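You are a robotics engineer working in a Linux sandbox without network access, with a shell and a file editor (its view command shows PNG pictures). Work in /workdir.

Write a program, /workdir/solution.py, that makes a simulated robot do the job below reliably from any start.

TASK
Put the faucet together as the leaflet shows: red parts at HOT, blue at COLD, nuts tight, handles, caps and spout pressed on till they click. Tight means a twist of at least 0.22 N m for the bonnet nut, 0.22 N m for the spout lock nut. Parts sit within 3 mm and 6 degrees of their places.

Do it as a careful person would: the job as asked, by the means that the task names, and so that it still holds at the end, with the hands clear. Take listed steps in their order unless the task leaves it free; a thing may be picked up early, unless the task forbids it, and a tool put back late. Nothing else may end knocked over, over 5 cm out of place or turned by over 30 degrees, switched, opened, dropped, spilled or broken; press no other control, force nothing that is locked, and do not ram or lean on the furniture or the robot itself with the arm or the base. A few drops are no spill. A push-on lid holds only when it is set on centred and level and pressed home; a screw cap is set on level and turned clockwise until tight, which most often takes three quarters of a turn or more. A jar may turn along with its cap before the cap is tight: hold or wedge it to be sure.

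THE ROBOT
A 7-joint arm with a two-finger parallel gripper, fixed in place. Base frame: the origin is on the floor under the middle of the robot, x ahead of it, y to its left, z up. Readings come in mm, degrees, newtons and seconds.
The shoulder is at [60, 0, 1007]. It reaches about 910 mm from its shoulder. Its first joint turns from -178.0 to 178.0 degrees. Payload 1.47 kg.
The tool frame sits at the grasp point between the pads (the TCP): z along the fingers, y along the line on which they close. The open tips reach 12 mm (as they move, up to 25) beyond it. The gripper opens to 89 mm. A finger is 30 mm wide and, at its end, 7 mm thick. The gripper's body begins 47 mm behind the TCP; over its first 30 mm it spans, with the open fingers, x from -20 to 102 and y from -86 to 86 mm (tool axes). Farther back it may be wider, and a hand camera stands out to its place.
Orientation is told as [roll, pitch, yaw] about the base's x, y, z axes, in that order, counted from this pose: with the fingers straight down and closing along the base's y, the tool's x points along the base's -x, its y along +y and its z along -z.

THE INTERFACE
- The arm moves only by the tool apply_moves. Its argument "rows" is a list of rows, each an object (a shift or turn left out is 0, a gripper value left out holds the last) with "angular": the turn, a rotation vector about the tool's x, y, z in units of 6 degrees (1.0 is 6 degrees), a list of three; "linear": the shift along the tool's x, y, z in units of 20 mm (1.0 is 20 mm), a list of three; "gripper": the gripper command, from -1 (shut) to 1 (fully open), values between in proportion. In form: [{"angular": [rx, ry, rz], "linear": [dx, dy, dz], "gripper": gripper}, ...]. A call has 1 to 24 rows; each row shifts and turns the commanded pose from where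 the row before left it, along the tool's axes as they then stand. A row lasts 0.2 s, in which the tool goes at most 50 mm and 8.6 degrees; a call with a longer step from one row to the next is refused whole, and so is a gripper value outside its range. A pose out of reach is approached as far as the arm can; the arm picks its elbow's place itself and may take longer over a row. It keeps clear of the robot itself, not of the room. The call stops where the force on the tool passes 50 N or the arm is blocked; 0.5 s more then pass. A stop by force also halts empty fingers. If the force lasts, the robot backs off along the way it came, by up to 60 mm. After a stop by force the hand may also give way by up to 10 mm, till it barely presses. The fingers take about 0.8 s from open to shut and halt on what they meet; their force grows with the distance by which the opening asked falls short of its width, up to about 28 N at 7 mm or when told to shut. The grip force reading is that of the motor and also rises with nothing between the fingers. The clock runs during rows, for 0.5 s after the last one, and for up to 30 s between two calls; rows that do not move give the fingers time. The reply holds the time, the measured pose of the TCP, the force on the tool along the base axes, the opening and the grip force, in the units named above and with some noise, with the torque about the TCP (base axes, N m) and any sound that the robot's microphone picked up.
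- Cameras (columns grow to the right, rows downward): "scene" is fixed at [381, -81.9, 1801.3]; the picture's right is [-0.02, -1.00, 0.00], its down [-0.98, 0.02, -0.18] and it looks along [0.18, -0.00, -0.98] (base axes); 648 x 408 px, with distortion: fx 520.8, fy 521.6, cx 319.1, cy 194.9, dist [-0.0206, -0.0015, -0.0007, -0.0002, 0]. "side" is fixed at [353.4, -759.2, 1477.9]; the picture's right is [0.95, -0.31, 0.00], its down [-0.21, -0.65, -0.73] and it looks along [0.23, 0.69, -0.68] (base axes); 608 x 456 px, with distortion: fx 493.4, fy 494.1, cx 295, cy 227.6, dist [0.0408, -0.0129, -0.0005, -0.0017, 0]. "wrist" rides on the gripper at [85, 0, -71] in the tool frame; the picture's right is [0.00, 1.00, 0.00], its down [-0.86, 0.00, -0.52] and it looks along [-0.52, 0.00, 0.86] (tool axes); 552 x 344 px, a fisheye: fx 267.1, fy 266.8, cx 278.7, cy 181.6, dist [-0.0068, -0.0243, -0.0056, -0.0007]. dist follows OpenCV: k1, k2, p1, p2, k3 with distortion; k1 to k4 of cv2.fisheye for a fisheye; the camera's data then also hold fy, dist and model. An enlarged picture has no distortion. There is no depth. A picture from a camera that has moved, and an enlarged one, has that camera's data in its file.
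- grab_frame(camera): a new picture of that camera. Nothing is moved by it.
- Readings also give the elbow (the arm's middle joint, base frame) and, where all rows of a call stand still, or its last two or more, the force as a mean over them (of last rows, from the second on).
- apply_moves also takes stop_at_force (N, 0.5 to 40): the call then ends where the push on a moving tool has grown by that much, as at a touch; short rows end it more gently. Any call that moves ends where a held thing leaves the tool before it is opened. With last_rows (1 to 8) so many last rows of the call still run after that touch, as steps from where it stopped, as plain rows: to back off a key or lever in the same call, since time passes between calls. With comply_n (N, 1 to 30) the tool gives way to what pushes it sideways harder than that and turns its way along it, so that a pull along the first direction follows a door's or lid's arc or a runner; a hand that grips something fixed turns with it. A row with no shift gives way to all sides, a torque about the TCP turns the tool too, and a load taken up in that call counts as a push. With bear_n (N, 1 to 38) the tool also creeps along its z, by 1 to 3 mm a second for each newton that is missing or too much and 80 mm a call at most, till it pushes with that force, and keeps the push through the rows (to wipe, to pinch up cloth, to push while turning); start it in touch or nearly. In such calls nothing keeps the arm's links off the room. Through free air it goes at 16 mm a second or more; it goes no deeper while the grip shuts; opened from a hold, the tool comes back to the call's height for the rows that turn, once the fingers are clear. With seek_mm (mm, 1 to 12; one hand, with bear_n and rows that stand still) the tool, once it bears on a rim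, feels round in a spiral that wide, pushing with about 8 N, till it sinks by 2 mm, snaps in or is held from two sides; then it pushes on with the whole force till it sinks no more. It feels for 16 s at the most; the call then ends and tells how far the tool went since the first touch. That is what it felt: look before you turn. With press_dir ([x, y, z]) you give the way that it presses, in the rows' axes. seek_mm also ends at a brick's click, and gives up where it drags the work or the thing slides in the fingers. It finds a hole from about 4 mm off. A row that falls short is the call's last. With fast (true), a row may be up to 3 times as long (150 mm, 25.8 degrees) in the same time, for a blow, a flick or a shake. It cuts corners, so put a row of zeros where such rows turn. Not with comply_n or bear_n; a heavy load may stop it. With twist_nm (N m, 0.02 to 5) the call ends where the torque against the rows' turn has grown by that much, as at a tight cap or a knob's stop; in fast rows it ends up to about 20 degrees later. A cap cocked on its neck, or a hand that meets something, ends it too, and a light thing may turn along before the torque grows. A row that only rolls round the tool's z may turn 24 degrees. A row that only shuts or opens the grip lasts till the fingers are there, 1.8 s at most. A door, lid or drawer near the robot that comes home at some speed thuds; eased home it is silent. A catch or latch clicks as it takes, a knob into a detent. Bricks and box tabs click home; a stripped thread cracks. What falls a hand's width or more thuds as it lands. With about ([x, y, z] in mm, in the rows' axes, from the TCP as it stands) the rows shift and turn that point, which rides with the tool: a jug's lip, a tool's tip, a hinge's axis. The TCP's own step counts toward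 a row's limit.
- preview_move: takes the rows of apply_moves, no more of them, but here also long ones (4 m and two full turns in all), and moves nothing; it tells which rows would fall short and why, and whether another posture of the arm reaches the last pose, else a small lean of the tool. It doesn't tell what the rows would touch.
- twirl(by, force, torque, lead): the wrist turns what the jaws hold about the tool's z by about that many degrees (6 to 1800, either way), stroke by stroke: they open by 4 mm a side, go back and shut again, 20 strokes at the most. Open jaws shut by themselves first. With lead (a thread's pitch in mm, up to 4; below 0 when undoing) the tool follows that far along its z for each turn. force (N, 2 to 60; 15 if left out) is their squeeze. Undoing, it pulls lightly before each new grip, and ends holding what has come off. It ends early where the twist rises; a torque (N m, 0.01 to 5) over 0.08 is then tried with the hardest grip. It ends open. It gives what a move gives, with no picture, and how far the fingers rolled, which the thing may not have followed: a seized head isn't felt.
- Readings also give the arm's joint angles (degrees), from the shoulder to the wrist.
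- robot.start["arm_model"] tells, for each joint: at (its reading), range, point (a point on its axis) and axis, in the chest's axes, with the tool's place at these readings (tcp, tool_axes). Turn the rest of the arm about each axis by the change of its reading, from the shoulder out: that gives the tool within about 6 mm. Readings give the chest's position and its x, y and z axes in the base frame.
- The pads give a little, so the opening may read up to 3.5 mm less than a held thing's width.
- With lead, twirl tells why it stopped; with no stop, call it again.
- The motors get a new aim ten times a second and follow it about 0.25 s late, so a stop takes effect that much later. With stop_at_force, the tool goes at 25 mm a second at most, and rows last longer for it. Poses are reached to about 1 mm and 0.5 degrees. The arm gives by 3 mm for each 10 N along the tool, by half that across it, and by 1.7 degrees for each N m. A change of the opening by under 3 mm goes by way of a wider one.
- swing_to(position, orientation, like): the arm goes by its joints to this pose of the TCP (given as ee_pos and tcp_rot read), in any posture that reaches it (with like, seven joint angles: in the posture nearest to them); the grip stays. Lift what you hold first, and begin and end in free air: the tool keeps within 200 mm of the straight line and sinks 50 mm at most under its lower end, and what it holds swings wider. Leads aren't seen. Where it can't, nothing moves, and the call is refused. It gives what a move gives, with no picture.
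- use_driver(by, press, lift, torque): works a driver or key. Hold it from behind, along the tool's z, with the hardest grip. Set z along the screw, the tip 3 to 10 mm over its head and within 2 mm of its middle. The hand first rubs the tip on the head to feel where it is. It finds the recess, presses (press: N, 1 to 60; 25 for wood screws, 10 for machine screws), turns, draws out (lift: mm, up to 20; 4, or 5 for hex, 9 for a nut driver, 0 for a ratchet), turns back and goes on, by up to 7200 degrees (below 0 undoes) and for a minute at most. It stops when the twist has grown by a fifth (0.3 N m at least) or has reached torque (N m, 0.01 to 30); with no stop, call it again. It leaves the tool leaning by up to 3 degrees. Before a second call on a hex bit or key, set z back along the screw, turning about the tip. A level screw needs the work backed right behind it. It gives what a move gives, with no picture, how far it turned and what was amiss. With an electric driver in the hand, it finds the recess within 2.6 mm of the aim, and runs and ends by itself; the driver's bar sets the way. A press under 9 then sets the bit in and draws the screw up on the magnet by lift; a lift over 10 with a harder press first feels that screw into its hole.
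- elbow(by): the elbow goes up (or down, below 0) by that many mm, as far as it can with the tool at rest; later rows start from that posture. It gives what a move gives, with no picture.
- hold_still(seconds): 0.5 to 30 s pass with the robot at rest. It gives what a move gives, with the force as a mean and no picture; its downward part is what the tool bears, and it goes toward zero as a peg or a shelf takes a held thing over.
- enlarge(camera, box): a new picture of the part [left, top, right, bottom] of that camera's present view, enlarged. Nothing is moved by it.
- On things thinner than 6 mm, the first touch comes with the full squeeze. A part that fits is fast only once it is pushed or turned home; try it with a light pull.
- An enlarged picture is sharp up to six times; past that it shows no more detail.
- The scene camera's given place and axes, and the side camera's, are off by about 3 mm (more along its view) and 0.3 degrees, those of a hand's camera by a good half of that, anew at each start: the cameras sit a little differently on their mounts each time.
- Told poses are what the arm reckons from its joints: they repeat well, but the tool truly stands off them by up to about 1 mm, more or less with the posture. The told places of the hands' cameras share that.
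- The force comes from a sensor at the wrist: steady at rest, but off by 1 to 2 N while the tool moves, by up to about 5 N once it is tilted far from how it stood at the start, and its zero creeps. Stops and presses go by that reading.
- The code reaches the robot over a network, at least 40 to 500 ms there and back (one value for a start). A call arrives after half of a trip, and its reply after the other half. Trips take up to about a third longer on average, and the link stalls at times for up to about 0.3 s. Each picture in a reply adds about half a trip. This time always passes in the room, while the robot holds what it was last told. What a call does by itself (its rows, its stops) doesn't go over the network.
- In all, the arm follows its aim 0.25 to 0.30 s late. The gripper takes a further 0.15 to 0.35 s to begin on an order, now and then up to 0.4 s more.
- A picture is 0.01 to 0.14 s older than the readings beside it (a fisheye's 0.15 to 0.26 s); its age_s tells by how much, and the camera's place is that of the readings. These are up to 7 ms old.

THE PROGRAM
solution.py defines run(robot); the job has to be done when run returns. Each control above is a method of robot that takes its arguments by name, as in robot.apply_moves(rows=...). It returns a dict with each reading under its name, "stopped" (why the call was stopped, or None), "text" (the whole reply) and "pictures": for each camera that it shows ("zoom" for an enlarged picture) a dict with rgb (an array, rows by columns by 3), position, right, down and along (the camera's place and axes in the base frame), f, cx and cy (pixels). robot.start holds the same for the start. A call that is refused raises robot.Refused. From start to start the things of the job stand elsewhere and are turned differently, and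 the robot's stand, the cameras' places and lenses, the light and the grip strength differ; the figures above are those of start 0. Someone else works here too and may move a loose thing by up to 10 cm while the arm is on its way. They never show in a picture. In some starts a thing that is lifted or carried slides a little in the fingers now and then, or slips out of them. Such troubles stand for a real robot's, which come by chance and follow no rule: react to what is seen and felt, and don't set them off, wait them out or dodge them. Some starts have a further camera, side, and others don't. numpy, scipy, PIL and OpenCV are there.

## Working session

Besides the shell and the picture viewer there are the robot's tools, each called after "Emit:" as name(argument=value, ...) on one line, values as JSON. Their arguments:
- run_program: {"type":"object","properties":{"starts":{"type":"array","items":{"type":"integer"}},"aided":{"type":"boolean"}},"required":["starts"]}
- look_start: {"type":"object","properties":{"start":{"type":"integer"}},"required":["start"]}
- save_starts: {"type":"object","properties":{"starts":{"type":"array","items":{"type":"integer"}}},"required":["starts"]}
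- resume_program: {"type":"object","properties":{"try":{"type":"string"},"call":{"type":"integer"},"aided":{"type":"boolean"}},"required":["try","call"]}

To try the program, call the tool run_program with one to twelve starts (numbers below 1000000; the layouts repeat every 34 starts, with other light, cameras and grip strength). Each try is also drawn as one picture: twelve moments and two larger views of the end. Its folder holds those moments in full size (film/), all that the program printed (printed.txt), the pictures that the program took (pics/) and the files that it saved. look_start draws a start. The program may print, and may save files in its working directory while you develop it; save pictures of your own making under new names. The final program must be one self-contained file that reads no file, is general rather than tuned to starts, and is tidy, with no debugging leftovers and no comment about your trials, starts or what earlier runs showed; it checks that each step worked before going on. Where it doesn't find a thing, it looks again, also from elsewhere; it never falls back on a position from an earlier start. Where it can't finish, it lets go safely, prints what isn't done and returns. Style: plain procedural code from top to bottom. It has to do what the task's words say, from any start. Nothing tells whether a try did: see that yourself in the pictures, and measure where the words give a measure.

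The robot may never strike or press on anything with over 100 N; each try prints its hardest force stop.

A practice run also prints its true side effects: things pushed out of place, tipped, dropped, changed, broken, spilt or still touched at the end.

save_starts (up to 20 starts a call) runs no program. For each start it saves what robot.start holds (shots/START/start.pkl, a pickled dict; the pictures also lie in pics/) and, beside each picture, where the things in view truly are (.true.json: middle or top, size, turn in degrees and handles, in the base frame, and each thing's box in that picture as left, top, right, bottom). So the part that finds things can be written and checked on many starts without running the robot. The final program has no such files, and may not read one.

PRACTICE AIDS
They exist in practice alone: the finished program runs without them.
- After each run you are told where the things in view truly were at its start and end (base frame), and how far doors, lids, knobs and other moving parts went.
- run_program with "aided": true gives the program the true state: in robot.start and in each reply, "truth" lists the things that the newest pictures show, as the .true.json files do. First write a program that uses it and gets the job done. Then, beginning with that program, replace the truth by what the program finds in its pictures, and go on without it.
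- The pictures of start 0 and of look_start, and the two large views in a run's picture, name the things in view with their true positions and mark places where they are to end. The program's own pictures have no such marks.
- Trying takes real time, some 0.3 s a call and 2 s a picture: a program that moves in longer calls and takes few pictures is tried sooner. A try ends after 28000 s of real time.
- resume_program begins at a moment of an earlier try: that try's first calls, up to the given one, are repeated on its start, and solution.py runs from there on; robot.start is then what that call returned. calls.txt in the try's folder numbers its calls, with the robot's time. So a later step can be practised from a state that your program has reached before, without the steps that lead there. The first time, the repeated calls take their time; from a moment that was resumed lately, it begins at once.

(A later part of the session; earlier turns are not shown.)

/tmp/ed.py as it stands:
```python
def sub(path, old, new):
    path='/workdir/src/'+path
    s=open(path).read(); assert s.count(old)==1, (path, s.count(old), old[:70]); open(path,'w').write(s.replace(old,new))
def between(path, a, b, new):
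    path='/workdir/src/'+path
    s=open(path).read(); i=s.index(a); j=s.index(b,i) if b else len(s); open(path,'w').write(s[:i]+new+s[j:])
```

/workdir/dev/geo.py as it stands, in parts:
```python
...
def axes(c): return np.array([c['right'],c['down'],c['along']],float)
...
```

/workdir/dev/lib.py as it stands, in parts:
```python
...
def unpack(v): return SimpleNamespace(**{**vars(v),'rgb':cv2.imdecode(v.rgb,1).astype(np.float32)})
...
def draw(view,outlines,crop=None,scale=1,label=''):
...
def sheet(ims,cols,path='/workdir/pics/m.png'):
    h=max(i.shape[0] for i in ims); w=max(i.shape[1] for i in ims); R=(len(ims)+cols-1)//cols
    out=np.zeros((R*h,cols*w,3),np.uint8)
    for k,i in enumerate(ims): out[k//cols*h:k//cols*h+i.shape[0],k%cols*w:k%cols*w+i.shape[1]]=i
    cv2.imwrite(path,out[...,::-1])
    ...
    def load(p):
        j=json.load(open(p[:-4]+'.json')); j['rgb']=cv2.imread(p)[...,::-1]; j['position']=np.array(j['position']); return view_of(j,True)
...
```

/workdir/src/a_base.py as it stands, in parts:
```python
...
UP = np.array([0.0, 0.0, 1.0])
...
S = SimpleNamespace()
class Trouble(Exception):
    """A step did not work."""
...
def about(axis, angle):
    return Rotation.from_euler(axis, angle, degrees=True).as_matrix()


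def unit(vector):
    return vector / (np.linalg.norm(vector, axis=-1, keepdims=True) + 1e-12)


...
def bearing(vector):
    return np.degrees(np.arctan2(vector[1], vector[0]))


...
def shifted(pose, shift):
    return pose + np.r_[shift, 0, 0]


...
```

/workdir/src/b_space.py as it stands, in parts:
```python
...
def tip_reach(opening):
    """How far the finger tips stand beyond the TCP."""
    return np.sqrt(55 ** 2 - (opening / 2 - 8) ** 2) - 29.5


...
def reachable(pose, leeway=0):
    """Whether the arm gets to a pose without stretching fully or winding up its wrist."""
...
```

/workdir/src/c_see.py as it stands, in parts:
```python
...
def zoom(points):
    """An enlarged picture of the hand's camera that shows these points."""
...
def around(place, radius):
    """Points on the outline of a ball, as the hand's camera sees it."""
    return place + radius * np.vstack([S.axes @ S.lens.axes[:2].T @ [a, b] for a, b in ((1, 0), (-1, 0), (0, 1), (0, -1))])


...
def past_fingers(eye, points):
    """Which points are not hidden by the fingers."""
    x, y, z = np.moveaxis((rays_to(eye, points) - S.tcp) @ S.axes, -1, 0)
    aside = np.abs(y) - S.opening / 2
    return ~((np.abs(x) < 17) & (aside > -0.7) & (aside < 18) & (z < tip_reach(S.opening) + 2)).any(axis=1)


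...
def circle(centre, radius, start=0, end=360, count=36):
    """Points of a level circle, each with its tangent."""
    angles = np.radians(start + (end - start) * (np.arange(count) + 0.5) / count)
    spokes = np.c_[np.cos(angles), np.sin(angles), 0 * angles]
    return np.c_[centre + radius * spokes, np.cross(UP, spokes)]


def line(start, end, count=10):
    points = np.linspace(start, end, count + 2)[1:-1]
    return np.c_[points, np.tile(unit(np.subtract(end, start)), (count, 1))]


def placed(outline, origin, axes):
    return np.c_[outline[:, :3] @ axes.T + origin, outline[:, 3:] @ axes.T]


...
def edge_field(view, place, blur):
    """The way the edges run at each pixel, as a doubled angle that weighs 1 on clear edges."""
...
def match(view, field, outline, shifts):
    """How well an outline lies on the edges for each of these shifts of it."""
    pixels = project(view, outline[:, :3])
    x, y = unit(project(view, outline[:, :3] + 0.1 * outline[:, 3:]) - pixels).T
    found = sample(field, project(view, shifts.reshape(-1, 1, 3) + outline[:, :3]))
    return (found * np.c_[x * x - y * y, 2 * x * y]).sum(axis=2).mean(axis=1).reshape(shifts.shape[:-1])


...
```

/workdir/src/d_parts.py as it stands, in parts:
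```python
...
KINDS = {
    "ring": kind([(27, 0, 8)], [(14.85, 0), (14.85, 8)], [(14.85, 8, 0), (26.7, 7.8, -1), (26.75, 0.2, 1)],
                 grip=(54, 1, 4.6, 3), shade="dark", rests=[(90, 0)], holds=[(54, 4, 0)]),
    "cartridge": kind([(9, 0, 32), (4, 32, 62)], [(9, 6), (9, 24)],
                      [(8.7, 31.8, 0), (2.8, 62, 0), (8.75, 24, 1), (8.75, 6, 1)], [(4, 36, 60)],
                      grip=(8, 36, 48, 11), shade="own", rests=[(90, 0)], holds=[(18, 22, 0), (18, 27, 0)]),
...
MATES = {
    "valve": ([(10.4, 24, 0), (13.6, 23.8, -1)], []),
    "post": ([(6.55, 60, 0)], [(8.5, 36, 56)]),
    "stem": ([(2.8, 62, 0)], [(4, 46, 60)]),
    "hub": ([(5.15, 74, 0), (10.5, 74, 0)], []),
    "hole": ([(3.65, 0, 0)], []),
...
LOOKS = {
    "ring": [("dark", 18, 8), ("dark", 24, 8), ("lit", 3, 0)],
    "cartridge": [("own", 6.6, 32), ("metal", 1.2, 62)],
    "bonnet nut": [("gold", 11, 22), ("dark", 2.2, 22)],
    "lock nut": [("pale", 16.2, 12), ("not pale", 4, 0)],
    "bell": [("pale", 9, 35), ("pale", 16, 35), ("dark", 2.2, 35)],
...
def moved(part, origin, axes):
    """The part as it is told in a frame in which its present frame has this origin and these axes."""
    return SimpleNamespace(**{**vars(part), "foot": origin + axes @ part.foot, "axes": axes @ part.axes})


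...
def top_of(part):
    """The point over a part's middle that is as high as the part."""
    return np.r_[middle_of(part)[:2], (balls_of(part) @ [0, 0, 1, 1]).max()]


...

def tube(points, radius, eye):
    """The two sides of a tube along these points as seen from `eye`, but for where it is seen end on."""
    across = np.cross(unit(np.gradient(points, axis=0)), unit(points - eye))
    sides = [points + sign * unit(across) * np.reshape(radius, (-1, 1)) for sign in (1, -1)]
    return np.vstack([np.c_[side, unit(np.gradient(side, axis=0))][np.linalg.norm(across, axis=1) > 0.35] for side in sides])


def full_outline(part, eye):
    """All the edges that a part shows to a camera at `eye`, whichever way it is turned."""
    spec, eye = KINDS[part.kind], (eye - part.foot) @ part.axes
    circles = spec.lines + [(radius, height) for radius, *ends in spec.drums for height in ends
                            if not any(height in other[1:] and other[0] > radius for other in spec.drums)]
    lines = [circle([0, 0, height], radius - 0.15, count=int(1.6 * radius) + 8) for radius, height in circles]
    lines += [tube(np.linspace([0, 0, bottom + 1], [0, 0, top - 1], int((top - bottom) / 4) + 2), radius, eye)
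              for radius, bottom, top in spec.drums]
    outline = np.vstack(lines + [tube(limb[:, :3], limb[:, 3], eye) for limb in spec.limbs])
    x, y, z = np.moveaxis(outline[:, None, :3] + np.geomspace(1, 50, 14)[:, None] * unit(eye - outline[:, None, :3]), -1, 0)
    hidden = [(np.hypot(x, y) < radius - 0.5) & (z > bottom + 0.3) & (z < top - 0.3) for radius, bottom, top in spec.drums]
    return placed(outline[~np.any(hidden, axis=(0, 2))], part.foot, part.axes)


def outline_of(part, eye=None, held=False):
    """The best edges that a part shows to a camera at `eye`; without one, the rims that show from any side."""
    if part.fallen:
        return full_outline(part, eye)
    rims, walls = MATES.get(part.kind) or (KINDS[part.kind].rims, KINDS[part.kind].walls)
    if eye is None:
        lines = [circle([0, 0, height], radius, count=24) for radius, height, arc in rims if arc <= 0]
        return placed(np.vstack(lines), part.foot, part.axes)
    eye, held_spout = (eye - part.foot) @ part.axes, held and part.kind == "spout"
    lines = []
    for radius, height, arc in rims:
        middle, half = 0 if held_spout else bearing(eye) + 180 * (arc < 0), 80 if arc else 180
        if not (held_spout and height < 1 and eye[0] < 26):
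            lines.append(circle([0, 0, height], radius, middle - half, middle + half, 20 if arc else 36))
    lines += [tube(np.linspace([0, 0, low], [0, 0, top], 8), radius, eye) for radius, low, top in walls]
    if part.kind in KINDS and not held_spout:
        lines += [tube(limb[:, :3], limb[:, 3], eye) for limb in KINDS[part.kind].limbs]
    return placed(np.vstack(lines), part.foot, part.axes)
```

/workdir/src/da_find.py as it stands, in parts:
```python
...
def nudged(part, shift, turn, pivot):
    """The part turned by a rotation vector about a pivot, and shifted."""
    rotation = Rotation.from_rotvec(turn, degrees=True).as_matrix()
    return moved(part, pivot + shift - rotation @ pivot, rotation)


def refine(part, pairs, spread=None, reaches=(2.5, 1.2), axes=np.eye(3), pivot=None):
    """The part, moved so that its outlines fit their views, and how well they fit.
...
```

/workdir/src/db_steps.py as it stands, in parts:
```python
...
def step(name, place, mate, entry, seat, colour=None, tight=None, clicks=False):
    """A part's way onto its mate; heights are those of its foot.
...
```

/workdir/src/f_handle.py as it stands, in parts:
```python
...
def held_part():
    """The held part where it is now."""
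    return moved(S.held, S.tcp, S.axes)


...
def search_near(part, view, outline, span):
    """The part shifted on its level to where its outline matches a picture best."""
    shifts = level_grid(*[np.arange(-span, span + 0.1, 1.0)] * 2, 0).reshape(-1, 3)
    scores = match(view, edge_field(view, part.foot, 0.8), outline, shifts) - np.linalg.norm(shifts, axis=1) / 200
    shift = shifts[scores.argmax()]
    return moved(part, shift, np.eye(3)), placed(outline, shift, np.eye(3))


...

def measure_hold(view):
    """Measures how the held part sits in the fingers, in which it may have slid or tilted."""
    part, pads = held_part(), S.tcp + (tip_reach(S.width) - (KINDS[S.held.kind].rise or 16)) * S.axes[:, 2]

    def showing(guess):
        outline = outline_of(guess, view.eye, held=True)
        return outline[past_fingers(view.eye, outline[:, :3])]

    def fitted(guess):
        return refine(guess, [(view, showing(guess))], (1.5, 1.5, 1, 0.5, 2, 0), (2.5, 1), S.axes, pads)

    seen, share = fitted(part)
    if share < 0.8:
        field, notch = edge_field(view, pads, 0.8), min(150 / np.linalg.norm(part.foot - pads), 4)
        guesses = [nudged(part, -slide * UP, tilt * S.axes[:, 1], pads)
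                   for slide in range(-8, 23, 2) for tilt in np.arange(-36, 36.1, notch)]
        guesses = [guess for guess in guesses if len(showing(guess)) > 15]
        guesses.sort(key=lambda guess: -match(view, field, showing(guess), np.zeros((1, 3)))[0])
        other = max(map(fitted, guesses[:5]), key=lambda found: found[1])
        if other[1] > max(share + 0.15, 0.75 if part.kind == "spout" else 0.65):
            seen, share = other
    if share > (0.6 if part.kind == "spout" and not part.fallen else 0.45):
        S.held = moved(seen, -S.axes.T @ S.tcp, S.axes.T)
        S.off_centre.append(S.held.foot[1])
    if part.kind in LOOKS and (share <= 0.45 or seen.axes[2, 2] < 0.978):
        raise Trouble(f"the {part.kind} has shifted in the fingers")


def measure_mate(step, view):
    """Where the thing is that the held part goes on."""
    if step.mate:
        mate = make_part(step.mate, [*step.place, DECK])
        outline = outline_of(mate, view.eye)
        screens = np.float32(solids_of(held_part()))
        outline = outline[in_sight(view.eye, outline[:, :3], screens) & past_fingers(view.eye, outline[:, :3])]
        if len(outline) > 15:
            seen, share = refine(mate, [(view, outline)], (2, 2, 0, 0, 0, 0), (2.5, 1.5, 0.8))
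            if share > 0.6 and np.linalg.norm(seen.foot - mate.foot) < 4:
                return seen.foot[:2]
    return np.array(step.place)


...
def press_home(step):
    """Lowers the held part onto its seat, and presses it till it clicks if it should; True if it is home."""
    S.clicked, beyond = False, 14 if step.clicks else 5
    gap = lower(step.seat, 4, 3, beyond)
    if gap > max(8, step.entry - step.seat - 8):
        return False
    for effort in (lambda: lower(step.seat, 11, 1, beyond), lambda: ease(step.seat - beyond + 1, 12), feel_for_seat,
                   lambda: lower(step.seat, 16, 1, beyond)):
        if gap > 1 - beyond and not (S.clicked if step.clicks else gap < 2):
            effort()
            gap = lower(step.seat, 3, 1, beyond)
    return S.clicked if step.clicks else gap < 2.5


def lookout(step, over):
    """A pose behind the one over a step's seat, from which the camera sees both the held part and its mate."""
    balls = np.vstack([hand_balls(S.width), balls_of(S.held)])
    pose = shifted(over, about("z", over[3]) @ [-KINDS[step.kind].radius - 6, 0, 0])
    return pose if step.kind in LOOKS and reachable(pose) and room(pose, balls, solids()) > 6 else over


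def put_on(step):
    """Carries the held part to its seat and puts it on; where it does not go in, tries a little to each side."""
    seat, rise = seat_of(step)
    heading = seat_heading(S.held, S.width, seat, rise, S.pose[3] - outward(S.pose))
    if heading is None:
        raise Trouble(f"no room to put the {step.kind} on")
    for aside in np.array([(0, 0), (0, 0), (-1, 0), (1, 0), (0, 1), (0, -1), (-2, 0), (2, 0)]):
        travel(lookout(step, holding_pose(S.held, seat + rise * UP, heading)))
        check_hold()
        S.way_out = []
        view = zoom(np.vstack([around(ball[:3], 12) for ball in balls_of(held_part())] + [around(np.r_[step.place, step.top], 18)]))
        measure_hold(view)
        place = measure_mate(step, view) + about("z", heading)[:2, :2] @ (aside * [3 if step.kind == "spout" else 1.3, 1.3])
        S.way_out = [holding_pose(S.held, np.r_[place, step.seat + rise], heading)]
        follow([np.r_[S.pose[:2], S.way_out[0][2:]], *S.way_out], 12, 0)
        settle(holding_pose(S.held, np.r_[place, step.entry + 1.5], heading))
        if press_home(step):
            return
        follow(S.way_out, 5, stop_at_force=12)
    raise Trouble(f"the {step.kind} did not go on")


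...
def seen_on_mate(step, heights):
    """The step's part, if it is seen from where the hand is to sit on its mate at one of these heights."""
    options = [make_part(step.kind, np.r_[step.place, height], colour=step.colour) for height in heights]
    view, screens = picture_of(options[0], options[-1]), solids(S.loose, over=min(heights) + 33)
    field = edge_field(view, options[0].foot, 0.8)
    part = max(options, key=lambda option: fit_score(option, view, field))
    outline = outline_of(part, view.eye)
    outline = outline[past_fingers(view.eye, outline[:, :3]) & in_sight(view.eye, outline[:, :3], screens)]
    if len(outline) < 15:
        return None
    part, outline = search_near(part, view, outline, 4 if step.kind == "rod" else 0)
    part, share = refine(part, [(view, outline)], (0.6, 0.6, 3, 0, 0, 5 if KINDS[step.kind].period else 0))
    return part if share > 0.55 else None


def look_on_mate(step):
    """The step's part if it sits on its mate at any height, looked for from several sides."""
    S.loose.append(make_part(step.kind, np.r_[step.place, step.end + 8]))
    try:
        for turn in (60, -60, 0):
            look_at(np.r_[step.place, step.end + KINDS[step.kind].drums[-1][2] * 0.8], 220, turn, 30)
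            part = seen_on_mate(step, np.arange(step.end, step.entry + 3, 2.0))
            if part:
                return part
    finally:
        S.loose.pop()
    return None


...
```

View /workdir/pics/m.png

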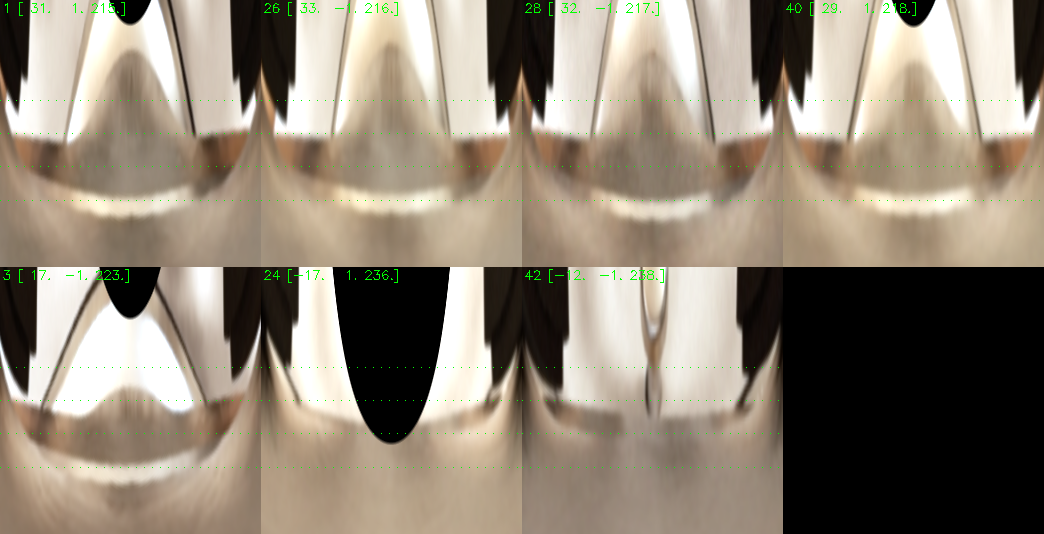

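```bash
cd /workdir; cat > /tmp/e1.py <<'E'
exec(open('/tmp/ed.py').read())
between('d_parts.py','def tube(','def full_outline','''def tube(points, radius, eye):
    """The two sides of a tube along these points as seen from `eye`, but for where it is seen end on."""
    across = np.cross(unit(np.gradient(points, axis=0)), unit(points - eye))
    sides = [points + sign * unit(across) * np.reshape(radius, (-1, 1)) for sign in (1, -1)]
    shown = np.linalg.norm(across, axis=1) > np.minimum(radius / 25, 0.35)
    return np.vstack([np.c_[side, unit(np.gradient(side, axis=0))][shown] for side in sides])


def socket_outline(spout, eye):
    """The front of the spout's socket as the camera sees it from over the bend."""
    eye = (eye - spout.foot) @ spout.axes
    turn = np.degrees(np.arccos(14 / max(eye[0], 14)))
    lines = [circle([0, 0, 54], 14, sign * turn, sign * 100, int((100 - turn) / 5)) for sign in (1, -1)]
    if turn > 10:
        lines.append(circle([0, 0, 0.3], 14, -turn, turn, int(turn / 3)))
        lines += [line(side, side + 54 * UP, int(turn / 8)) for side in circle([0, 0, 0], 14, -2 * turn, 2 * turn, 2)[:, :3]]
    if eye[0] > 10:
        lines.append(circle([0, 0, 66], 11, -50, 50, 12))
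    return placed(np.vstack(lines), spout.foot, spout.axes)


''')
between('d_parts.py','def outline_of(','    return placed(np.vstack(lines), part.foot, part.axes)\n' if 0 else 'XXXX','') if 0 else None
s=open('/workdir/src/d_parts.py').read()
s=s[:s.index('def outline_of(')]+'''def outline_of(part, eye=None):
    """The best edges that a part shows to a camera at `eye`; without one, the rims that show from any side."""
    if part.fallen:
        return full_outline(part, eye)
    rims, walls = MATES.get(part.kind) or (KINDS[part.kind].rims, KINDS[part.kind].walls)
    if eye is None:
        lines = [circle([0, 0, height], radius, count=24) for radius, height, arc in rims if arc <= 0]
        return placed(np.vstack(lines), part.foot, part.axes)
    eye, lines = (eye - part.foot) @ part.axes, []
    for radius, height, arc in rims:
        middle, half = bearing(eye) + 180 * (arc < 0), 80 if arc else 180
        lines.append(circle([0, 0, height], radius, middle - half, middle + half, 20 if arc else 36))
    lines += [tube(np.linspace([0, 0, low], [0, 0, top], 8), radius, eye) for radius, low, top in walls]
    if part.kind in KINDS:
        lines += [tube(limb[:, :3], limb[:, 3], eye) for limb in KINDS[part.kind].limbs]
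    return placed(np.vstack(lines), part.foot, part.axes)


'''
open('/workdir/src/d_parts.py','w').write(s)
between('f_handle.py','def measure_hold(','def measure_mate','''def measure_hold(view):
    """Measures how the held part sits in the fingers, in which it may have slid or tilted."""
    part, pads = held_part(), S.tcp + (tip_reach(S.width) - (KINDS[S.held.kind].rise or 16)) * S.axes[:, 2]
    by_bend, field = part.kind == "spout" and not part.fallen, edge_field(view, pads, 0.6)

    def showing(guess):
        outline = socket_outline(guess, view.eye) if by_bend else outline_of(guess, view.eye)
        return outline[past_fingers(view.eye, outline[:, :3])]

    def scores(guess, shifts):
        outline = showing(guess)
        return match(view, field, outline, shifts) * min(len(outline) / 30, 1) if len(outline) else np.zeros(len(shifts))

    def fitted(guess):
        seen, share = refine(guess, [(view, showing(guess))], (1.5, 1.5, 1, 0.5, 2, 0), (2, 1), S.axes, pads)
        return seen, share, (share + scores(seen, np.zeros((1, 3)))[0]) / 2

    seen, share, score = fitted(part)
    if share < 0.8 or by_bend:
        shifts = np.array([S.axes @ [x, 0, 0] - slide * UP for x in (-2, 0, 2) for slide in range(-4, 21, 2)])[:None if not by_bend else 0]
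        shifts = np.vstack([np.zeros(3), shifts])
        notch, guesses = min(110 / np.linalg.norm(part.foot - pads), 4), []
        for tilt, roll in product(np.arange(-24, 24.1, notch), range(-4, 5) if part.kind == "rod" else [0]):
            guess = nudged(part, 0, S.axes @ [roll, tilt, 0], pads)
            found = scores(guess, shifts) - (np.linalg.norm(shifts, axis=1) + abs(tilt) + abs(roll)) / 300
            guesses.append((found.max(), moved(guess, shifts[found.argmax()], np.eye(3))))
        other = max((fitted(guess) for _, guess in sorted(guesses, key=lambda guess: -guess[0])[:3]), key=lambda found: found[2])
        if other[2] > score + 0.05:
            seen, share, score = other
    S.dbg = seen, share, score, showing(seen)
    if share > 0.45:
        S.held = moved(seen, -S.axes.T @ S.tcp, S.axes.T)
        S.off_centre.append(S.held.foot[1])
    if part.kind in LOOKS and (share <= 0.45 or seen.axes[2, 2] < 0.978):
        raise Trouble(f"the {part.kind} has shifted in the fingers")


''')
E
python3 /tmp/e1.py; cat > dev/t_held.py <<'E'
exec(open('/workdir/dev/lib.py').read())
import time
H=pickle.load(open('/workdir/dev/held.pkl','rb'))
ims=[]
for i in map(int,sys.argv[1].split(',')):
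    h=H[i]; v=unpack(h['view']); p=h['part']
    p=SimpleNamespace(**{'fallen':False,**vars(p)})
    S.tcp,S.axes,S.opening,S.width,S.off_centre=h['tcp'],h['axes'],h['opening'],KINDS[p.kind].width,[]
    S.held=moved(p,-S.axes.T@S.tcp,S.axes.T); t=time.time()
    try: measure_hold(v)
    except Trouble as e: print(e)
    seen,share,score,ol=S.dbg
    rot=Rotation.from_matrix(seen.axes@p.axes.T).as_rotvec(degrees=True)@S.axes
    print(i,h['run'],p.kind,'d',seen.foot-p.foot,'rot',rot,'share %.2f score %.2f'%(share,score),len(ol),'%.1fs'%(time.time()-t))
    ims.append(draw(v,[ol],scale=300/552,label=str(i)))
sheet(ims,6)
E
python3 dev/t_held.py 1,3,26,28,40,24,42,5,6,30,55,105,106,111,31,32,56,57
```

```text
1 031_start34 spout d [ 0.36  0.17 -0.12] rot [-0.06  0.43 -0.  ] share 0.98 score 0.89 59 0.1s
3 031_start39 spout d [ 0.11  0.32 -0.02] rot [ 0.13  0.64 -0.  ] share 0.96 score 0.90 54 0.1s
26 031_start44 spout d [ 0.16  0.31 -0.17] rot [ 0.22  0.07 -0.  ] share 0.95 score 0.84 61 0.1s
28 031_start45 spout d [-0.26 -0.08 -0.22] rot [ 0.02  0.07 -0.  ] share 0.92 score 0.82 60 0.1s
40 031_start47 spout d [ 0.31 -0.01 -0.17] rot [-0.06  0.35  0.  ] share 0.90 score 0.83 54 0.1s
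24 031_start43 spout d [-0.21 -0.08  0.38] rot [-0.01 -0.1  -0.  ] share 0.60 score 0.58 39 0.1s
42 033_start35 spout d [ 0.07 -0.16  0.42] rot [-0.02  0.02  0.  ] share 0.92 score 0.79 36 0.1s
5 031_start40 spout d [ 8.27 -0.84  1.61] rot [-0.24  4.71 -0.01] share 0.85 score 0.74 59 0.1s
6 031_start40 spout d [-1.27  0.32  0.05] rot [-0.11 -0.93 -0.  ] share 0.82 score 0.76 60 0.1s
30 031_start46 spout d [3.02 0.28 0.75] rot [ 0.02  1.08 -0.  ] share 0.52 score 0.50 53 0.1s
55 033_start37 spout d [ 9.89 -0.06  2.24] rot [0.09 5.02 0.  ] share 0.78 score 0.70 63 0.1s
105 033_start40 spout d [ 3.13 -0.84  0.4 ] rot [-0.25  2.1  -0.  ] share 0.93 score 0.87 57 0.1s
106 033_start40 spout d [ 3.29 -0.01  0.51] rot [-0.16  2.34 -0.  ] share 0.96 score 0.89 58 0.1s
111 033_start40 spout d [2.55 0.08 0.58] rot [-0.03  2.19  0.  ] share 0.95 score 0.89 60 0.1s
31 031_start46 spout d [-3.53  0.3  -0.56] rot [ 0.03 -1.78 -0.  ] share 0.69 score 0.66 35 0.1s
32 031_start46 spout d [-8.31 -0.35 -1.08] rot [-0.03 -4.49  0.  ] share 0.66 score 0.64 34 0.1s
56 033_start37 spout d [15.97 -0.1   3.37] rot [0.21 8.33 0.02] share 0.56 score 0.43 64 0.1s
57 033_start37 spout d [-0.14 -0.7   0.06] rot [-0.23 -0.18 -0.  ] share 0.53 score 0.36 58 0.1s
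```

View /workdir/pics/m.png

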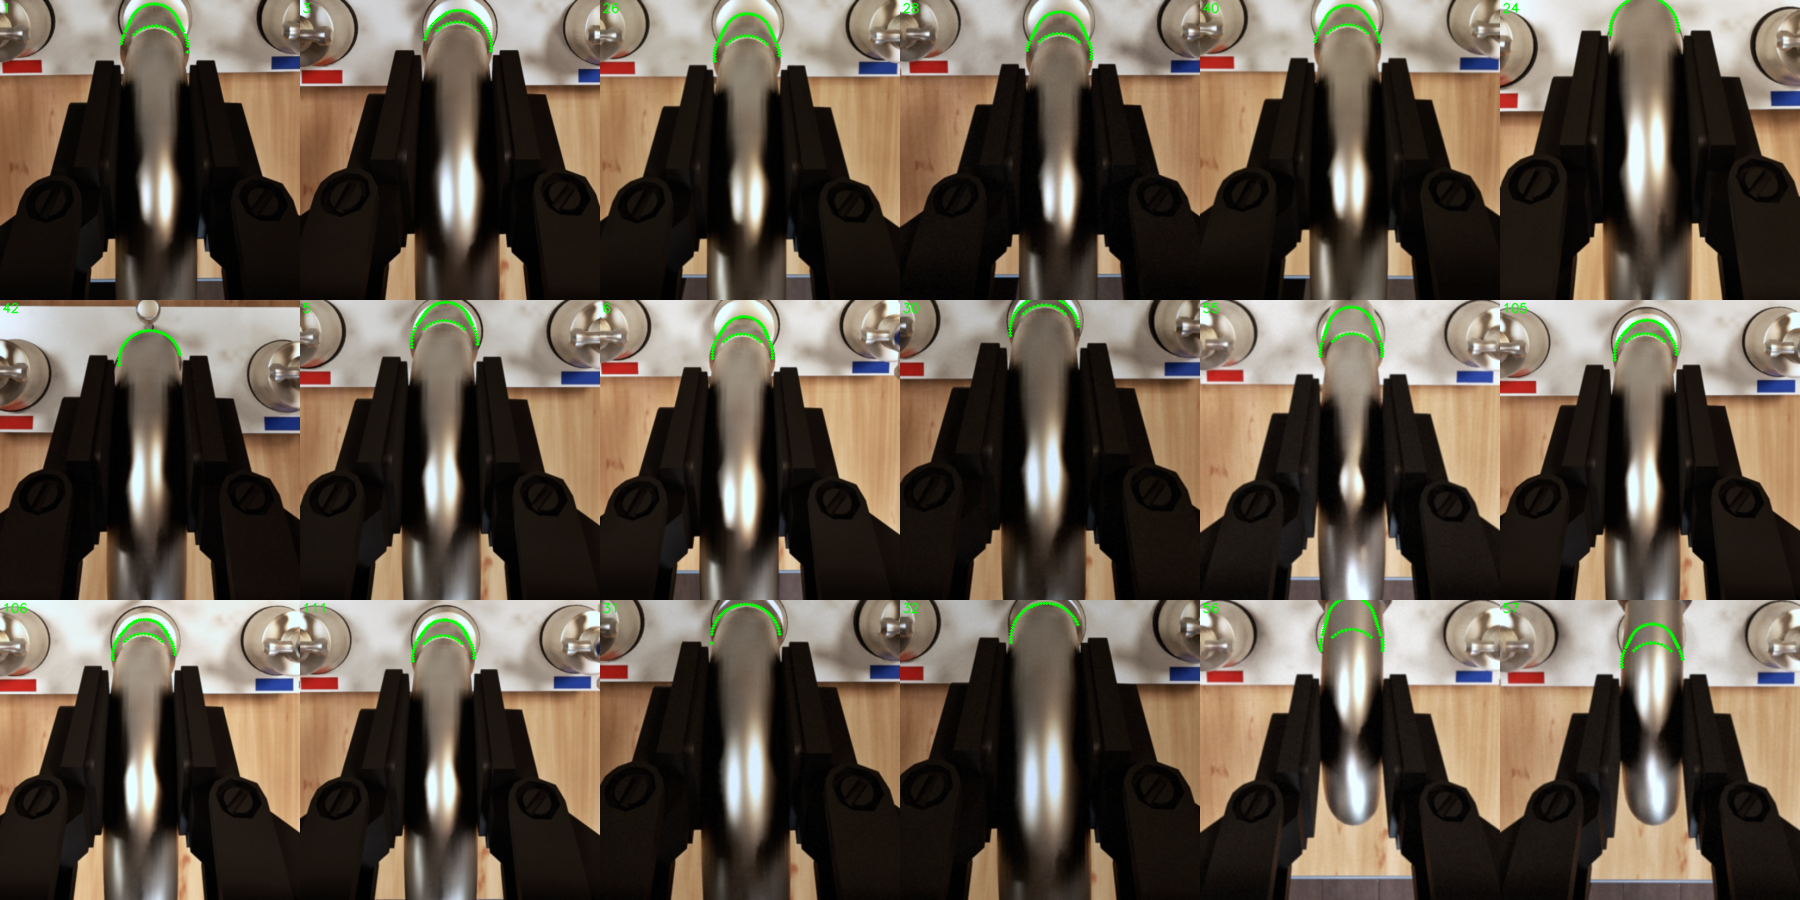

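```bash
cd /workdir; python3 dev/t_held.py 0,2,4,23,29,41,104,43,44,45,46,49,51,52,53,54,112; python3 - <<'E'
import glob,re,collections
G=collections.defaultdict(list)
for f in glob.glob('/workdir/runs/03[13]_*/log.txt'):
    kind=None;last=None
    for l in open(f):
        m=re.search(r'STEP (?:red |blue )?(\w+(?: nut)?)',l)
        if m: kind=m.group(1); last=None
        m=re.search(r'lower \d+ gap (-?[\d.]+)',l)
        if m: last=float(m.group(1))
        if 'seen_on_mate' in l and last is not None: G[kind].append(last); last=None
for k,v in G.items(): print(k,len(v),sorted(v)[:4],sorted(v)[len(v)//2],sorted(v)[-3:])
E
```

```text
0 031_start34 rod d [-0.23 -0.24  0.71] rot [-0.18 -0.46 -0.  ] share 0.94 score 0.66 87 0.1s
2 031_start39 rod d [-0.46  0.95  0.91] rot [ 0.27 -0.54  0.  ] share 0.95 score 0.70 85 0.0s
4 031_start40 rod d [0.42 0.53 0.43] rot [ 0.26 -0.47 -0.  ] share 0.94 score 0.71 89 0.0s
23 031_start43 rod d [ 0.01 -0.49  0.73] rot [ 0.08 -0.48 -0.  ] share 0.97 score 0.71 86 0.0s
29 031_start46 rod d [0.61 0.43 1.32] rot [ 0.22 -0.06 -0.  ] share 0.94 score 0.70 89 0.0s
41 033_start35 rod d [0.36 0.43 0.49] rot [ 0.18 -0.39  0.  ] share 0.97 score 0.72 90 0.0s
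104 033_start40 rod d [0.21 0.33 0.66] rot [ 0.2  -0.54 -0.  ] share 0.94 score 0.77 89 0.0s
43 033_start37 rod d [ 2.61 -1.55 -9.58] rot [-0.47  1.36 -0.01] share 0.75 score 0.64 91 0.5s
44 033_start37 rod d [-3.89  7.3   0.5 ] rot [ 2.64 -3.21 -0.01] share 0.88 score 0.72 91 0.6s
45 033_start37 rod d [4.62 4.05 0.84] rot [ 2.72  0.75 -0.  ] share 0.90 score 0.75 91 0.6s
46 033_start37 rod d [ 2.89  4.66 -0.98] rot [ 2.67  1.05 -0.  ] share 0.91 score 0.76 91 0.6s
49 033_start37 rod d [ 0.45  5.51 -0.17] rot [ 2.65 -0.75 -0.01] share 0.93 score 0.76 87 0.6s
51 033_start37 rod d [ 5.93 -3.69 -1.18] rot [-0.46  4.12  0.02] share 0.79 score 0.66 89 0.6s
52 033_start37 rod d [ 6.26 -1.66 -1.27] rot [0.32 3.85 0.01] share 0.78 score 0.64 89 0.6s
53 033_start37 rod d [-24.91  12.5    1.08] rot [  1.   -13.63   0.01] share 0.75 score 0.52 86 0.6s
54 033_start37 rod d [-21.     9.6    3.38] rot [  0.29 -13.28  -0.03] share 0.78 score 0.54 85 0.5s
112 033_start46 rod d [ 3.79 -1.49 -4.99] rot [0.08 0.88 0.  ] share 0.82 score 0.65 88 0.6s
ring 42 [-1.9, -1.1, -1.0, -0.9] -0.2 [0.7, 0.7, 1.0]
cartridge 28 [-3.6, -0.7, -0.7, -0.7] -0.1 [0.2, 0.5, 0.5]
bonnet nut 28 [-2.5, -1.1, -1.0, -1.0] -0.3 [0.1, 0.3, 0.9]
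lock nut 14 [-0.6, -0.5, -0.4, -0.4] -0.2 [0.1, 0.2, 0.4]
bell 28 [-2.2, -1.1, -0.9, -0.9] -0.2 [0.2, 0.3, 0.4]
collar 14 [-0.9, -0.9, -0.8, -0.4] -0.2 [0.0, -0.0, 0.2]
handle 28 [-0.7, -0.6, -0.5, -0.4] 0.2 [0.5, 0.6, 0.9]
cap 26 [-0.7, -0.5, -0.4, -0.4] 0.1 [0.5, 0.5, 0.8]
rod 12 [-4.8, -4.0, 0.2, 0.2] 0.4 [0.7, 0.8, 0.8]
spout 8 [-2.3, -2.2, -2.1, -2.1] -1.6 [-1.5, -1.4, -1.3]
```

View /workdir/pics/m.png

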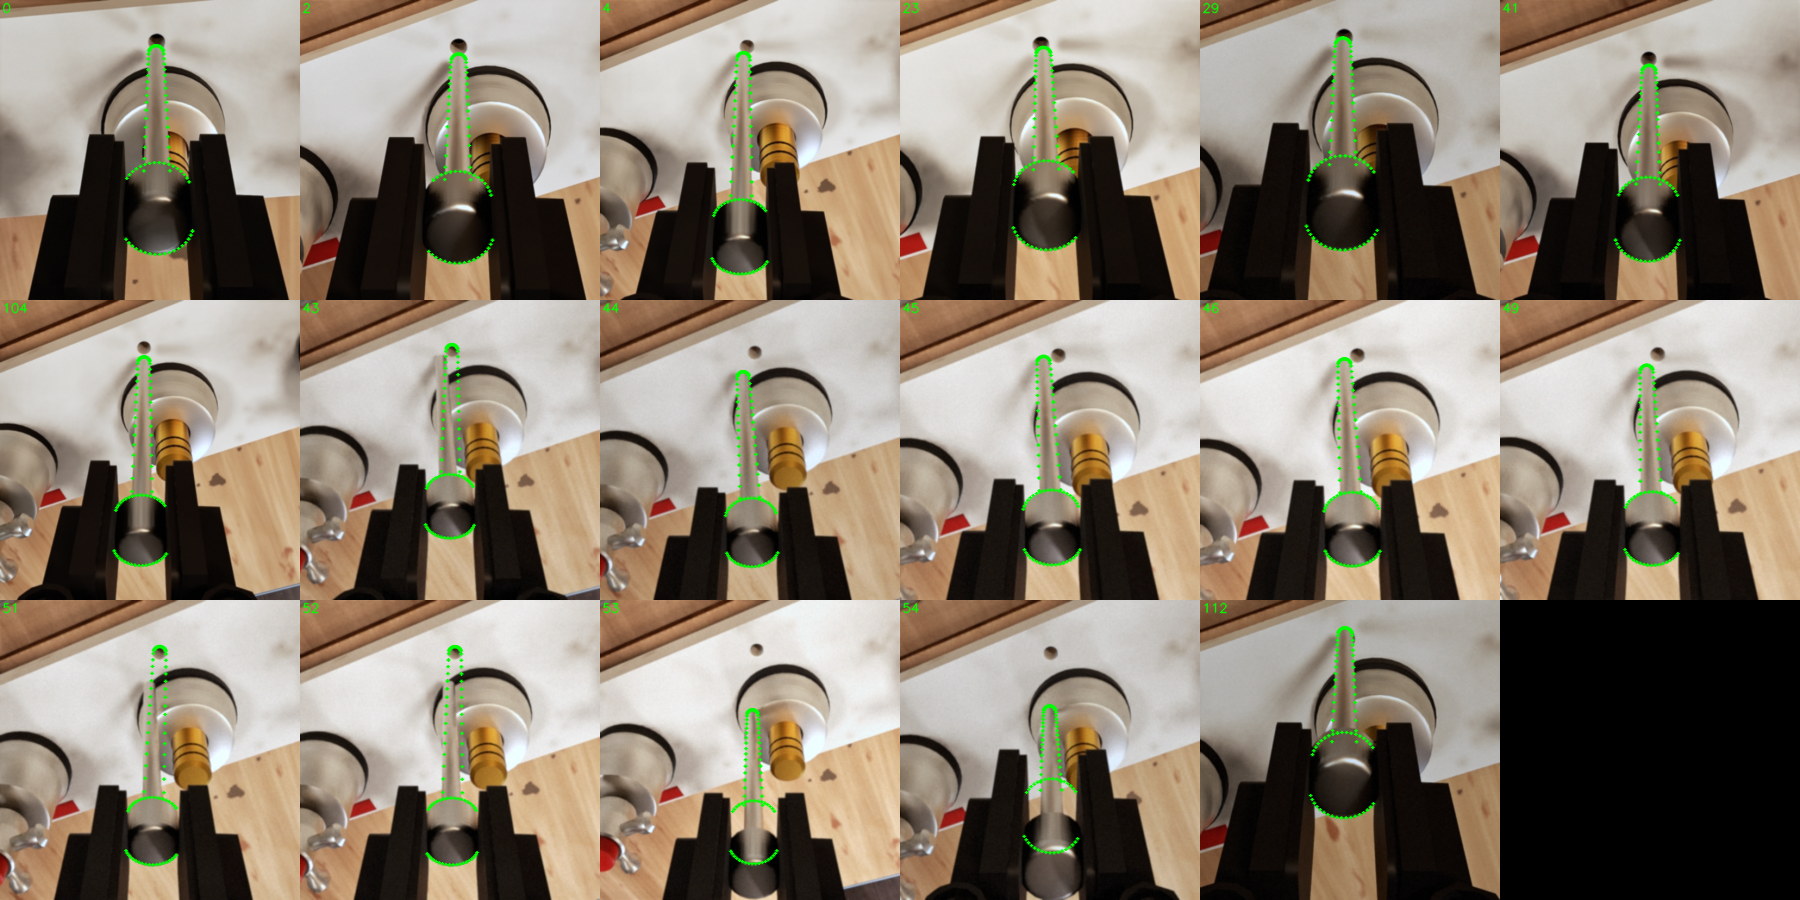

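```bash
cd /workdir; python3 - <<'E'
exec(open('dev/lib.py').read())
import collections
G=collections.defaultdict(list); M=collections.defaultdict(list)
for f in sorted(glob.glob('/workdir/runs/03[13]_*/fits.pkl')):
    fits=pickle.load(open(f,'rb'))['fits']; prev=None
    for x in fits:
        if x['who']=='fitted' and prev=='look_closely' and x['share']>0.8:
            rot=Rotation.from_matrix(x['seen'].axes@x['part'].axes.T).as_rotvec(degrees=True)@x['axes']
            h=about('z',bearing(x['axes'][:,1])+90)
            G[x['part'].kind].append(np.r_[(x['seen'].foot-x['part'].foot)@h,rot[1],x['share']])
        if x['who']=='measure_mate':
            h=about('z',bearing(x['axes'][:,1])+90)
            M[x['part'].kind].append(np.r_[(x['seen'].foot-x['part'].foot)@h,x['share']])
        prev=x['who']
for k,v in G.items(): v=np.array(v); print(k,len(v),'mean',np.median(v,0),'sd',v.std(0))
for k,v in M.items(): v=np.array(v); print(k,len(v),'mean',np.median(v,0),'sd',v.std(0))
E
grep -h 'seen_on_mate rod' runs/03[13]_*/log.txt | cut -c1-130 | head -24
```

```text
ring 44 mean [-0.38 -0.11 -0.31  0.23  0.87] sd [0.45 0.57 0.31 0.53 0.05]
cartridge 25 mean [-0.   -0.16  0.08  0.09  0.91] sd [1.24 0.61 0.4  0.45 0.04]
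bonnet nut 25 mean [-0.72  0.09 -0.05 -0.95  0.85] sd [0.68 0.39 0.55 0.31 0.03]
bell 29 mean [-0.23  0.11 -0.29  0.08  0.94] sd [0.81 0.53 0.28 0.28 0.04]
collar 14 mean [-0.14 -0.09 -0.22  0.13  0.94] sd [0.38 0.45 0.34 0.23 0.02]
handle 21 mean [ 0.2   0.02 -0.16  0.37  0.86] sd [0.39 0.84 0.27 0.52 0.02]
cap 26 mean [-0.13 -0.05 -0.13 -0.21  0.97] sd [0.36 0.48 0.33 0.42 0.02]
rod 10 mean [-0.08  0.45  0.54 -0.47  0.93] sd [0.42 0.43 0.34 0.2  0.02]
spout 6 mean [0.28 0.06 0.06 0.43 0.88] sd [0.38 0.34 0.12 0.17 0.02]
lock nut 4 mean [-0.14  0.07 -0.37 -0.61  0.85] sd [0.39 0.27 0.06 0.13 0.03]
valve 39 mean [-0.13  0.09  0.    0.86] sd [0.37 0.29 0.   0.14]
hub 26 mean [-0.32  0.15  0.    0.94] sd [0.4  0.26 0.   0.04]
hole 20 mean [-0.   -0.02  0.    1.  ] sd [0.39 0.27 0.   0.05]
stem 31 mean [0.04 0.03 0.   0.87] sd [0.65 0.41 0.   0.13]
post 13 mean [-0.3   0.17  0.    0.81] sd [0.42 0.45 0.   0.11]
  1112     fit 63 seen_on_mate rod at [ 38.3   0.4 752.8] d [0.3 0.4 0.8] rot [0. 0. 0.] share 0.81 n 42
  1198     fit 85 seen_on_mate rod at [ 37.9   0.  792. ] d [-0.1  0.   0. ] rot [0. 0. 0.] share 0.11 n 66
  1204     fit 86 seen_on_mate rod at [ 39.9  -4.  793.3] d [-0.1  0.   1.3] rot [0. 0. 0.] share 0.13 n 68
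  1207     fit 87 seen_on_mate rod at [ 38.    0.2 773.6] d [-0.   0.2 -0.4] rot [0. 0. 0.] share 0.41 n 64
  1227     fit 88 seen_on_mate rod at [ 37.9   0.  792.4] d [-0.1  0.   0.4] rot [0. 0. 0.] share 0.25 n 68
  1232     fit 89 seen_on_mate rod at [ 38.8  -3.  790.5] d [-0.2 -0.   0.5] rot [0. 0. 0.] share 0.15 n 68
  1235     fit 90 seen_on_mate rod at [ 42.1   4.1 791.4] d [ 0.1  0.1 -0.6] rot [0. 0. 0.] share 0.32 n 68
  1255     fit 91 seen_on_mate rod at [ 38.1  -0.2 794. ] d [ 0.1 -0.2  0. ] rot [0. 0. 0.] share 0.33 n 88
  1260     fit 92 seen_on_mate rod at [ 38.9  -4.  790.8] d [-0.1  0.   0.8] rot [0. 0. 0.] share 0.12 n 68
  1263     fit 93 seen_on_mate rod at [ 41.8   3.9 792.3] d [-0.2 -0.1  0.3] rot [0. 0. 0.] share 0.32 n 68
  1283     fit 94 seen_on_mate rod at [ 38.7  -0.1 794.8] d [-0.3 -0.1  0.8] rot [0. 0. 0.] share 0.35 n 88
  1288     fit 95 seen_on_mate rod at [ 39.2  -4.  791.6] d [ 0.2  0.  -0.4] rot [0. 0. 0.] share 0.13 n 70
  1292     fit 96 seen_on_mate rod at [ 41.9   3.7 791.6] d [-0.1 -0.3 -0.4] rot [0. 0. 0.] share 0.28 n 68
  1312     fit 97 seen_on_mate rod at [ 38.2  -0.3 793.5] d [ 0.2 -0.3 -0.5] rot [0. 0. 0.] share 0.35 n 88
  1316     fit 98 seen_on_mate rod at [ 38.9  -4.  791.1] d [-0.1  0.   1.1] rot [0. 0. 0.] share 0.12 n 68
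  1320     fit 99 seen_on_mate rod at [ 37.9  -0.1 773.1] d [-0.1 -0.1 -0.9] rot [0. 0. 0.] share 0.59 n 64
   994     fit 67 seen_on_mate rod at [ 38.2  -2.8 753. ] d [0.2 0.2 1. ] rot [0. 0. 0.] share 0.83 n 42
  1010     fit 70 seen_on_mate rod at [ 36.3   1.7 751.9] d [ 0.3 -0.3 -0.1] rot [0. 0. 0.] share 0.85 n 60
   928     fit 67 seen_on_mate rod at [ 38.    2.6 753.1] d [ 0.  -0.4  1.1] rot [0. 0. 0.] share 0.93 n 42
   964     fit 60 seen_on_mate rod at [ 39.    0.7 752.4] d [ 0.  -0.3  0.4] rot [0. 0. 0.] share 0.85 n 60
   923     fit 60 seen_on_mate rod at [ 40.9  -2.1 752.3] d [-0.1 -0.1  0.3] rot [0. 0. 0.] share 0.60 n 60
   930     fit 56 seen_on_mate rod at [ 38.4   0.2 752. ] d [0.4 0.2 0. ] rot [0. 0. 0.] share 0.88 n 42
   887     fit 59 seen_on_mate rod at [ 40.9   1.3 751.8] d [-0.1  0.3 -0.2] rot [0. 0. 0.] share 0.63 n 60
   914     fit 74 seen_on_mate rod at [ 38.2   0.6 752.6] d [ 0.2 -0.4  0.6] rot [0. 0. 0.] share 0.95 n 44
```

```bash
cd /workdir; cat > /tmp/e2.py <<'E'
exec(open('/tmp/ed.py').read())
between('f_handle.py','def measure_hold(','def measure_mate','''def measure_hold(view):
    """Measures how the held part sits in the fingers, in which it may have slid or tilted."""
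    part, pads = held_part(), S.tcp + (tip_reach(S.width) - (KINDS[S.held.kind].rise or 16)) * S.axes[:, 2]
    by_bend, field = part.kind == "spout" and not part.fallen, edge_field(view, pads, 0.6)

    def showing(guess):
        outline = socket_outline(guess, view.eye) if by_bend else outline_of(guess, view.eye)
        return outline[past_fingers(view.eye, outline[:, :3])]

    def scores(guess, shifts):
        outline = showing(guess)
        return match(view, field, outline, shifts) * min(len(outline) / 30, 1) if len(outline) else np.zeros(len(shifts))

    def fitted(guess):
        seen, share = refine(guess, [(view, showing(guess))], (1.5, 1.5, 0.6, 0.5, 2, 0), (2.2, 1), S.axes, pads)
        return seen, share, (share + scores(seen, np.zeros((1, 3)))[0]) / 2

    seen, share, score = fitted(part)
    if share < 0.8 or part.kind not in LOOKS:
        shifts = np.array([S.axes @ [x, 0, 0] - slide * UP for x in (-2, 0, 2) for slide in range(-10, 21, 2)])
        notch, guesses = min(110 / np.linalg.norm(part.foot - pads), 4), []
        for tilt, roll in product(np.arange(-32, 32.1, notch), range(-4, 5) if part.kind == "rod" else [0]):
            guess = nudged(part, 0, S.axes @ [roll, tilt, 0], pads)
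            found = scores(guess, shifts) - (np.linalg.norm(shifts, axis=1) + abs(tilt) + abs(roll)) / 200
            guesses.append((found.max(), moved(guess, shifts[found.argmax()], np.eye(3))))
        guesses.sort(key=lambda guess: -guess[0])
        other = max((fitted(guess) for _, guess in guesses[:4]), key=lambda found: found[2])
        if other[2] > score + 0.06:
            seen, share, score = other
    S.dbg = seen, share, score, showing(seen)
    if share > 0.45:
        S.held = moved(seen, -S.axes.T @ S.tcp, S.axes.T)
        S.off_centre.append(S.held.foot[1])
    if part.kind in LOOKS and (share <= 0.45 or seen.axes[2, 2] < 0.978):
        raise Trouble(f"the {part.kind} has shifted in the fingers")


''')
sub('f_handle.py','if share > 0.6 and np.linalg.norm(seen.foot - mate.foot) < 4:','if share > 0.5 and np.linalg.norm(seen.foot - mate.foot) < 7 * share - 2:')
sub('f_handle.py','S.clicked, beyond = False, 14 if step.clicks else 5','S.clicked, beyond = False, 14 if step.clicks else 7')
sub('f_handle.py','return S.clicked if step.clicks else gap < 2.5','return S.clicked if step.clicks else -5 < gap < 2.5')
sub('f_handle.py','''    pose = shifted(over, about("z", over[3]) @ [-KINDS[step.kind].radius - 6, 0, 0])
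    return pose if step.kind in LOOKS and reachable(pose)''','''    aside = {"rod": [0, 16, 0], "spout": [0, 0, 0]}.get(step.kind, [-KINDS[step.kind].radius - 6, 0, 0])
    pose = shifted(over, about("z", over[3]) @ aside)
    return pose if reachable(pose)''')
sub('f_handle.py','"""A pose behind the one over','"""A pose beside the one over')
between('f_handle.py','        view = zoom(np.vstack([around(ball[:3], 12)','        S.way_out = [holding_pose','''        part, spec = held_part(), KINDS[step.kind]
        ends = part.foot + np.outer([0, spec.drums[-1][2]], part.axes[:, 2])
        view = zoom(np.vstack([around(end, spec.radius + (12 if step.kind in LOOKS else 36)) for end in ends]
                              + [around(np.r_[step.place, step.top], 18)]))
        measure_hold(view)
        aside = aside * [2.5, 1.3] - [1, 0] if step.kind == "spout" else aside * 1.3
        place = measure_mate(step, view) + about("z", heading)[:2, :2] @ aside
''')
sub('f_handle.py','''    part, outline = search_near(part, view, outline, 4 if step.kind == "rod" else 0)
    part, share = refine(part, [(view, outline)], (0.6, 0.6, 3, 0, 0, 5 if KINDS[step.kind].period else 0))
''','''    spread = (0.6, 0.6, 3, 0, 0, 5 if KINDS[step.kind].period else 0)
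    if step.kind == "rod":
        (part, outline), spread = search_near(part, view, outline, 4), (3, 3, 3, 2, 2, 0)
    part, share = refine(part, [(view, outline)], spread, pivot=top_of(part))
''')
sub('f_handle.py','np.arange(step.end, step.entry + 3, 2.0)','np.arange(step.end, step.entry + (-8 if step.kind == "rod" else 3), 2.0)')
E
python3 /tmp/e2.py; python3 dev/t_held.py 1,3,26,28,40,24,42,5,30,55,105,111,0,4,43,44,53,54,112 | cut -c1-120; grep -n "def lower" -A3 src/f_handle.py
```

```text
1 031_start34 spout d [ 0.38  0.17 -0.13] rot [-0.05  0.44  0.  ] share 0.98 score 0.89 59 0.2s
3 031_start39 spout d [ 0.11  0.34 -0.29] rot [ 0.14  0.66 -0.  ] share 0.96 score 0.90 54 0.1s
26 031_start44 spout d [ 0.16  0.31 -0.05] rot [ 0.22  0.05 -0.  ] share 0.97 score 0.85 61 0.1s
28 031_start45 spout d [-0.26 -0.08 -0.14] rot [ 0.02  0.06 -0.  ] share 0.92 score 0.81 60 0.1s
40 031_start47 spout d [ 0.32 -0.03 -0.12] rot [-0.07  0.36  0.  ] share 0.90 score 0.83 54 0.1s
24 031_start43 spout d [-0.2  -0.06  0.16] rot [-0.01 -0.15 -0.  ] share 0.60 score 0.58 39 0.1s
42 033_start35 spout d [ 0.05 -0.15  0.24] rot [-0.01 -0.04  0.  ] share 0.92 score 0.79 36 0.1s
5 031_start40 spout d [ 6.43 -0.47  1.59] rot [0.05 3.12 0.  ] share 0.82 score 0.76 59 0.1s
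30 031_start46 spout d [ -4.5    0.34 -19.88] rot [ 0.04 -3.07 -0.  ] share 0.93 score 0.83 40 0.2s
55 033_start37 spout d [10.29 -0.1   3.9 ] rot [0.13 5.23 0.01] share 0.80 score 0.73 63 0.2s
105 033_start40 spout d [ 3.14 -0.84  0.21] rot [-0.21  2.13 -0.  ] share 0.95 score 0.88 58 0.2s
111 033_start40 spout d [2.53 0.09 0.1 ] rot [-0.03  2.2   0.  ] share 0.93 score 0.88 60 0.2s
0 031_start34 rod d [-0.29 -0.24  0.48] rot [-0.18 -0.42 -0.  ] share 0.95 score 0.67 87 0.8s
4 031_start40 rod d [0.39 0.56 0.29] rot [ 0.27 -0.42  0.  ] share 0.94 score 0.71 89 0.7s
43 033_start37 rod d [ 2.56 -1.51 -9.71] rot [-0.45  1.37 -0.01] share 0.75 score 0.64 91 0.7s
44 033_start37 rod d [-3.94  7.32  0.39] rot [ 2.64 -3.19 -0.01] share 0.88 score 0.72 91 0.8s
53 033_start37 rod d [-7.93  5.38  8.7 ] rot [ 1.11 -3.79 -0.  ] share 0.72 score 0.61 87 0.8s
54 033_start37 rod d [-17.88   8.32   9.99] rot [ 0.42 -9.35 -0.03] share 0.82 score 0.63 86 0.8s
112 033_start46 rod d [ 3.7  -1.47 -5.37] rot [0.07 0.96 0.  ] share 0.82 score 0.65 88 0.8s
164:def lower(height, force, pace=3, beyond=5):
165-    """Lowers the held part's foot to beyond a height, or until it meets that force; gives how high over it it ends."""
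166-    follow([shifted(S.pose, (height - beyond - held_part().foot[2]) * UP)], pace, 0, stop_at_force=force)
167-    check_hold()
```

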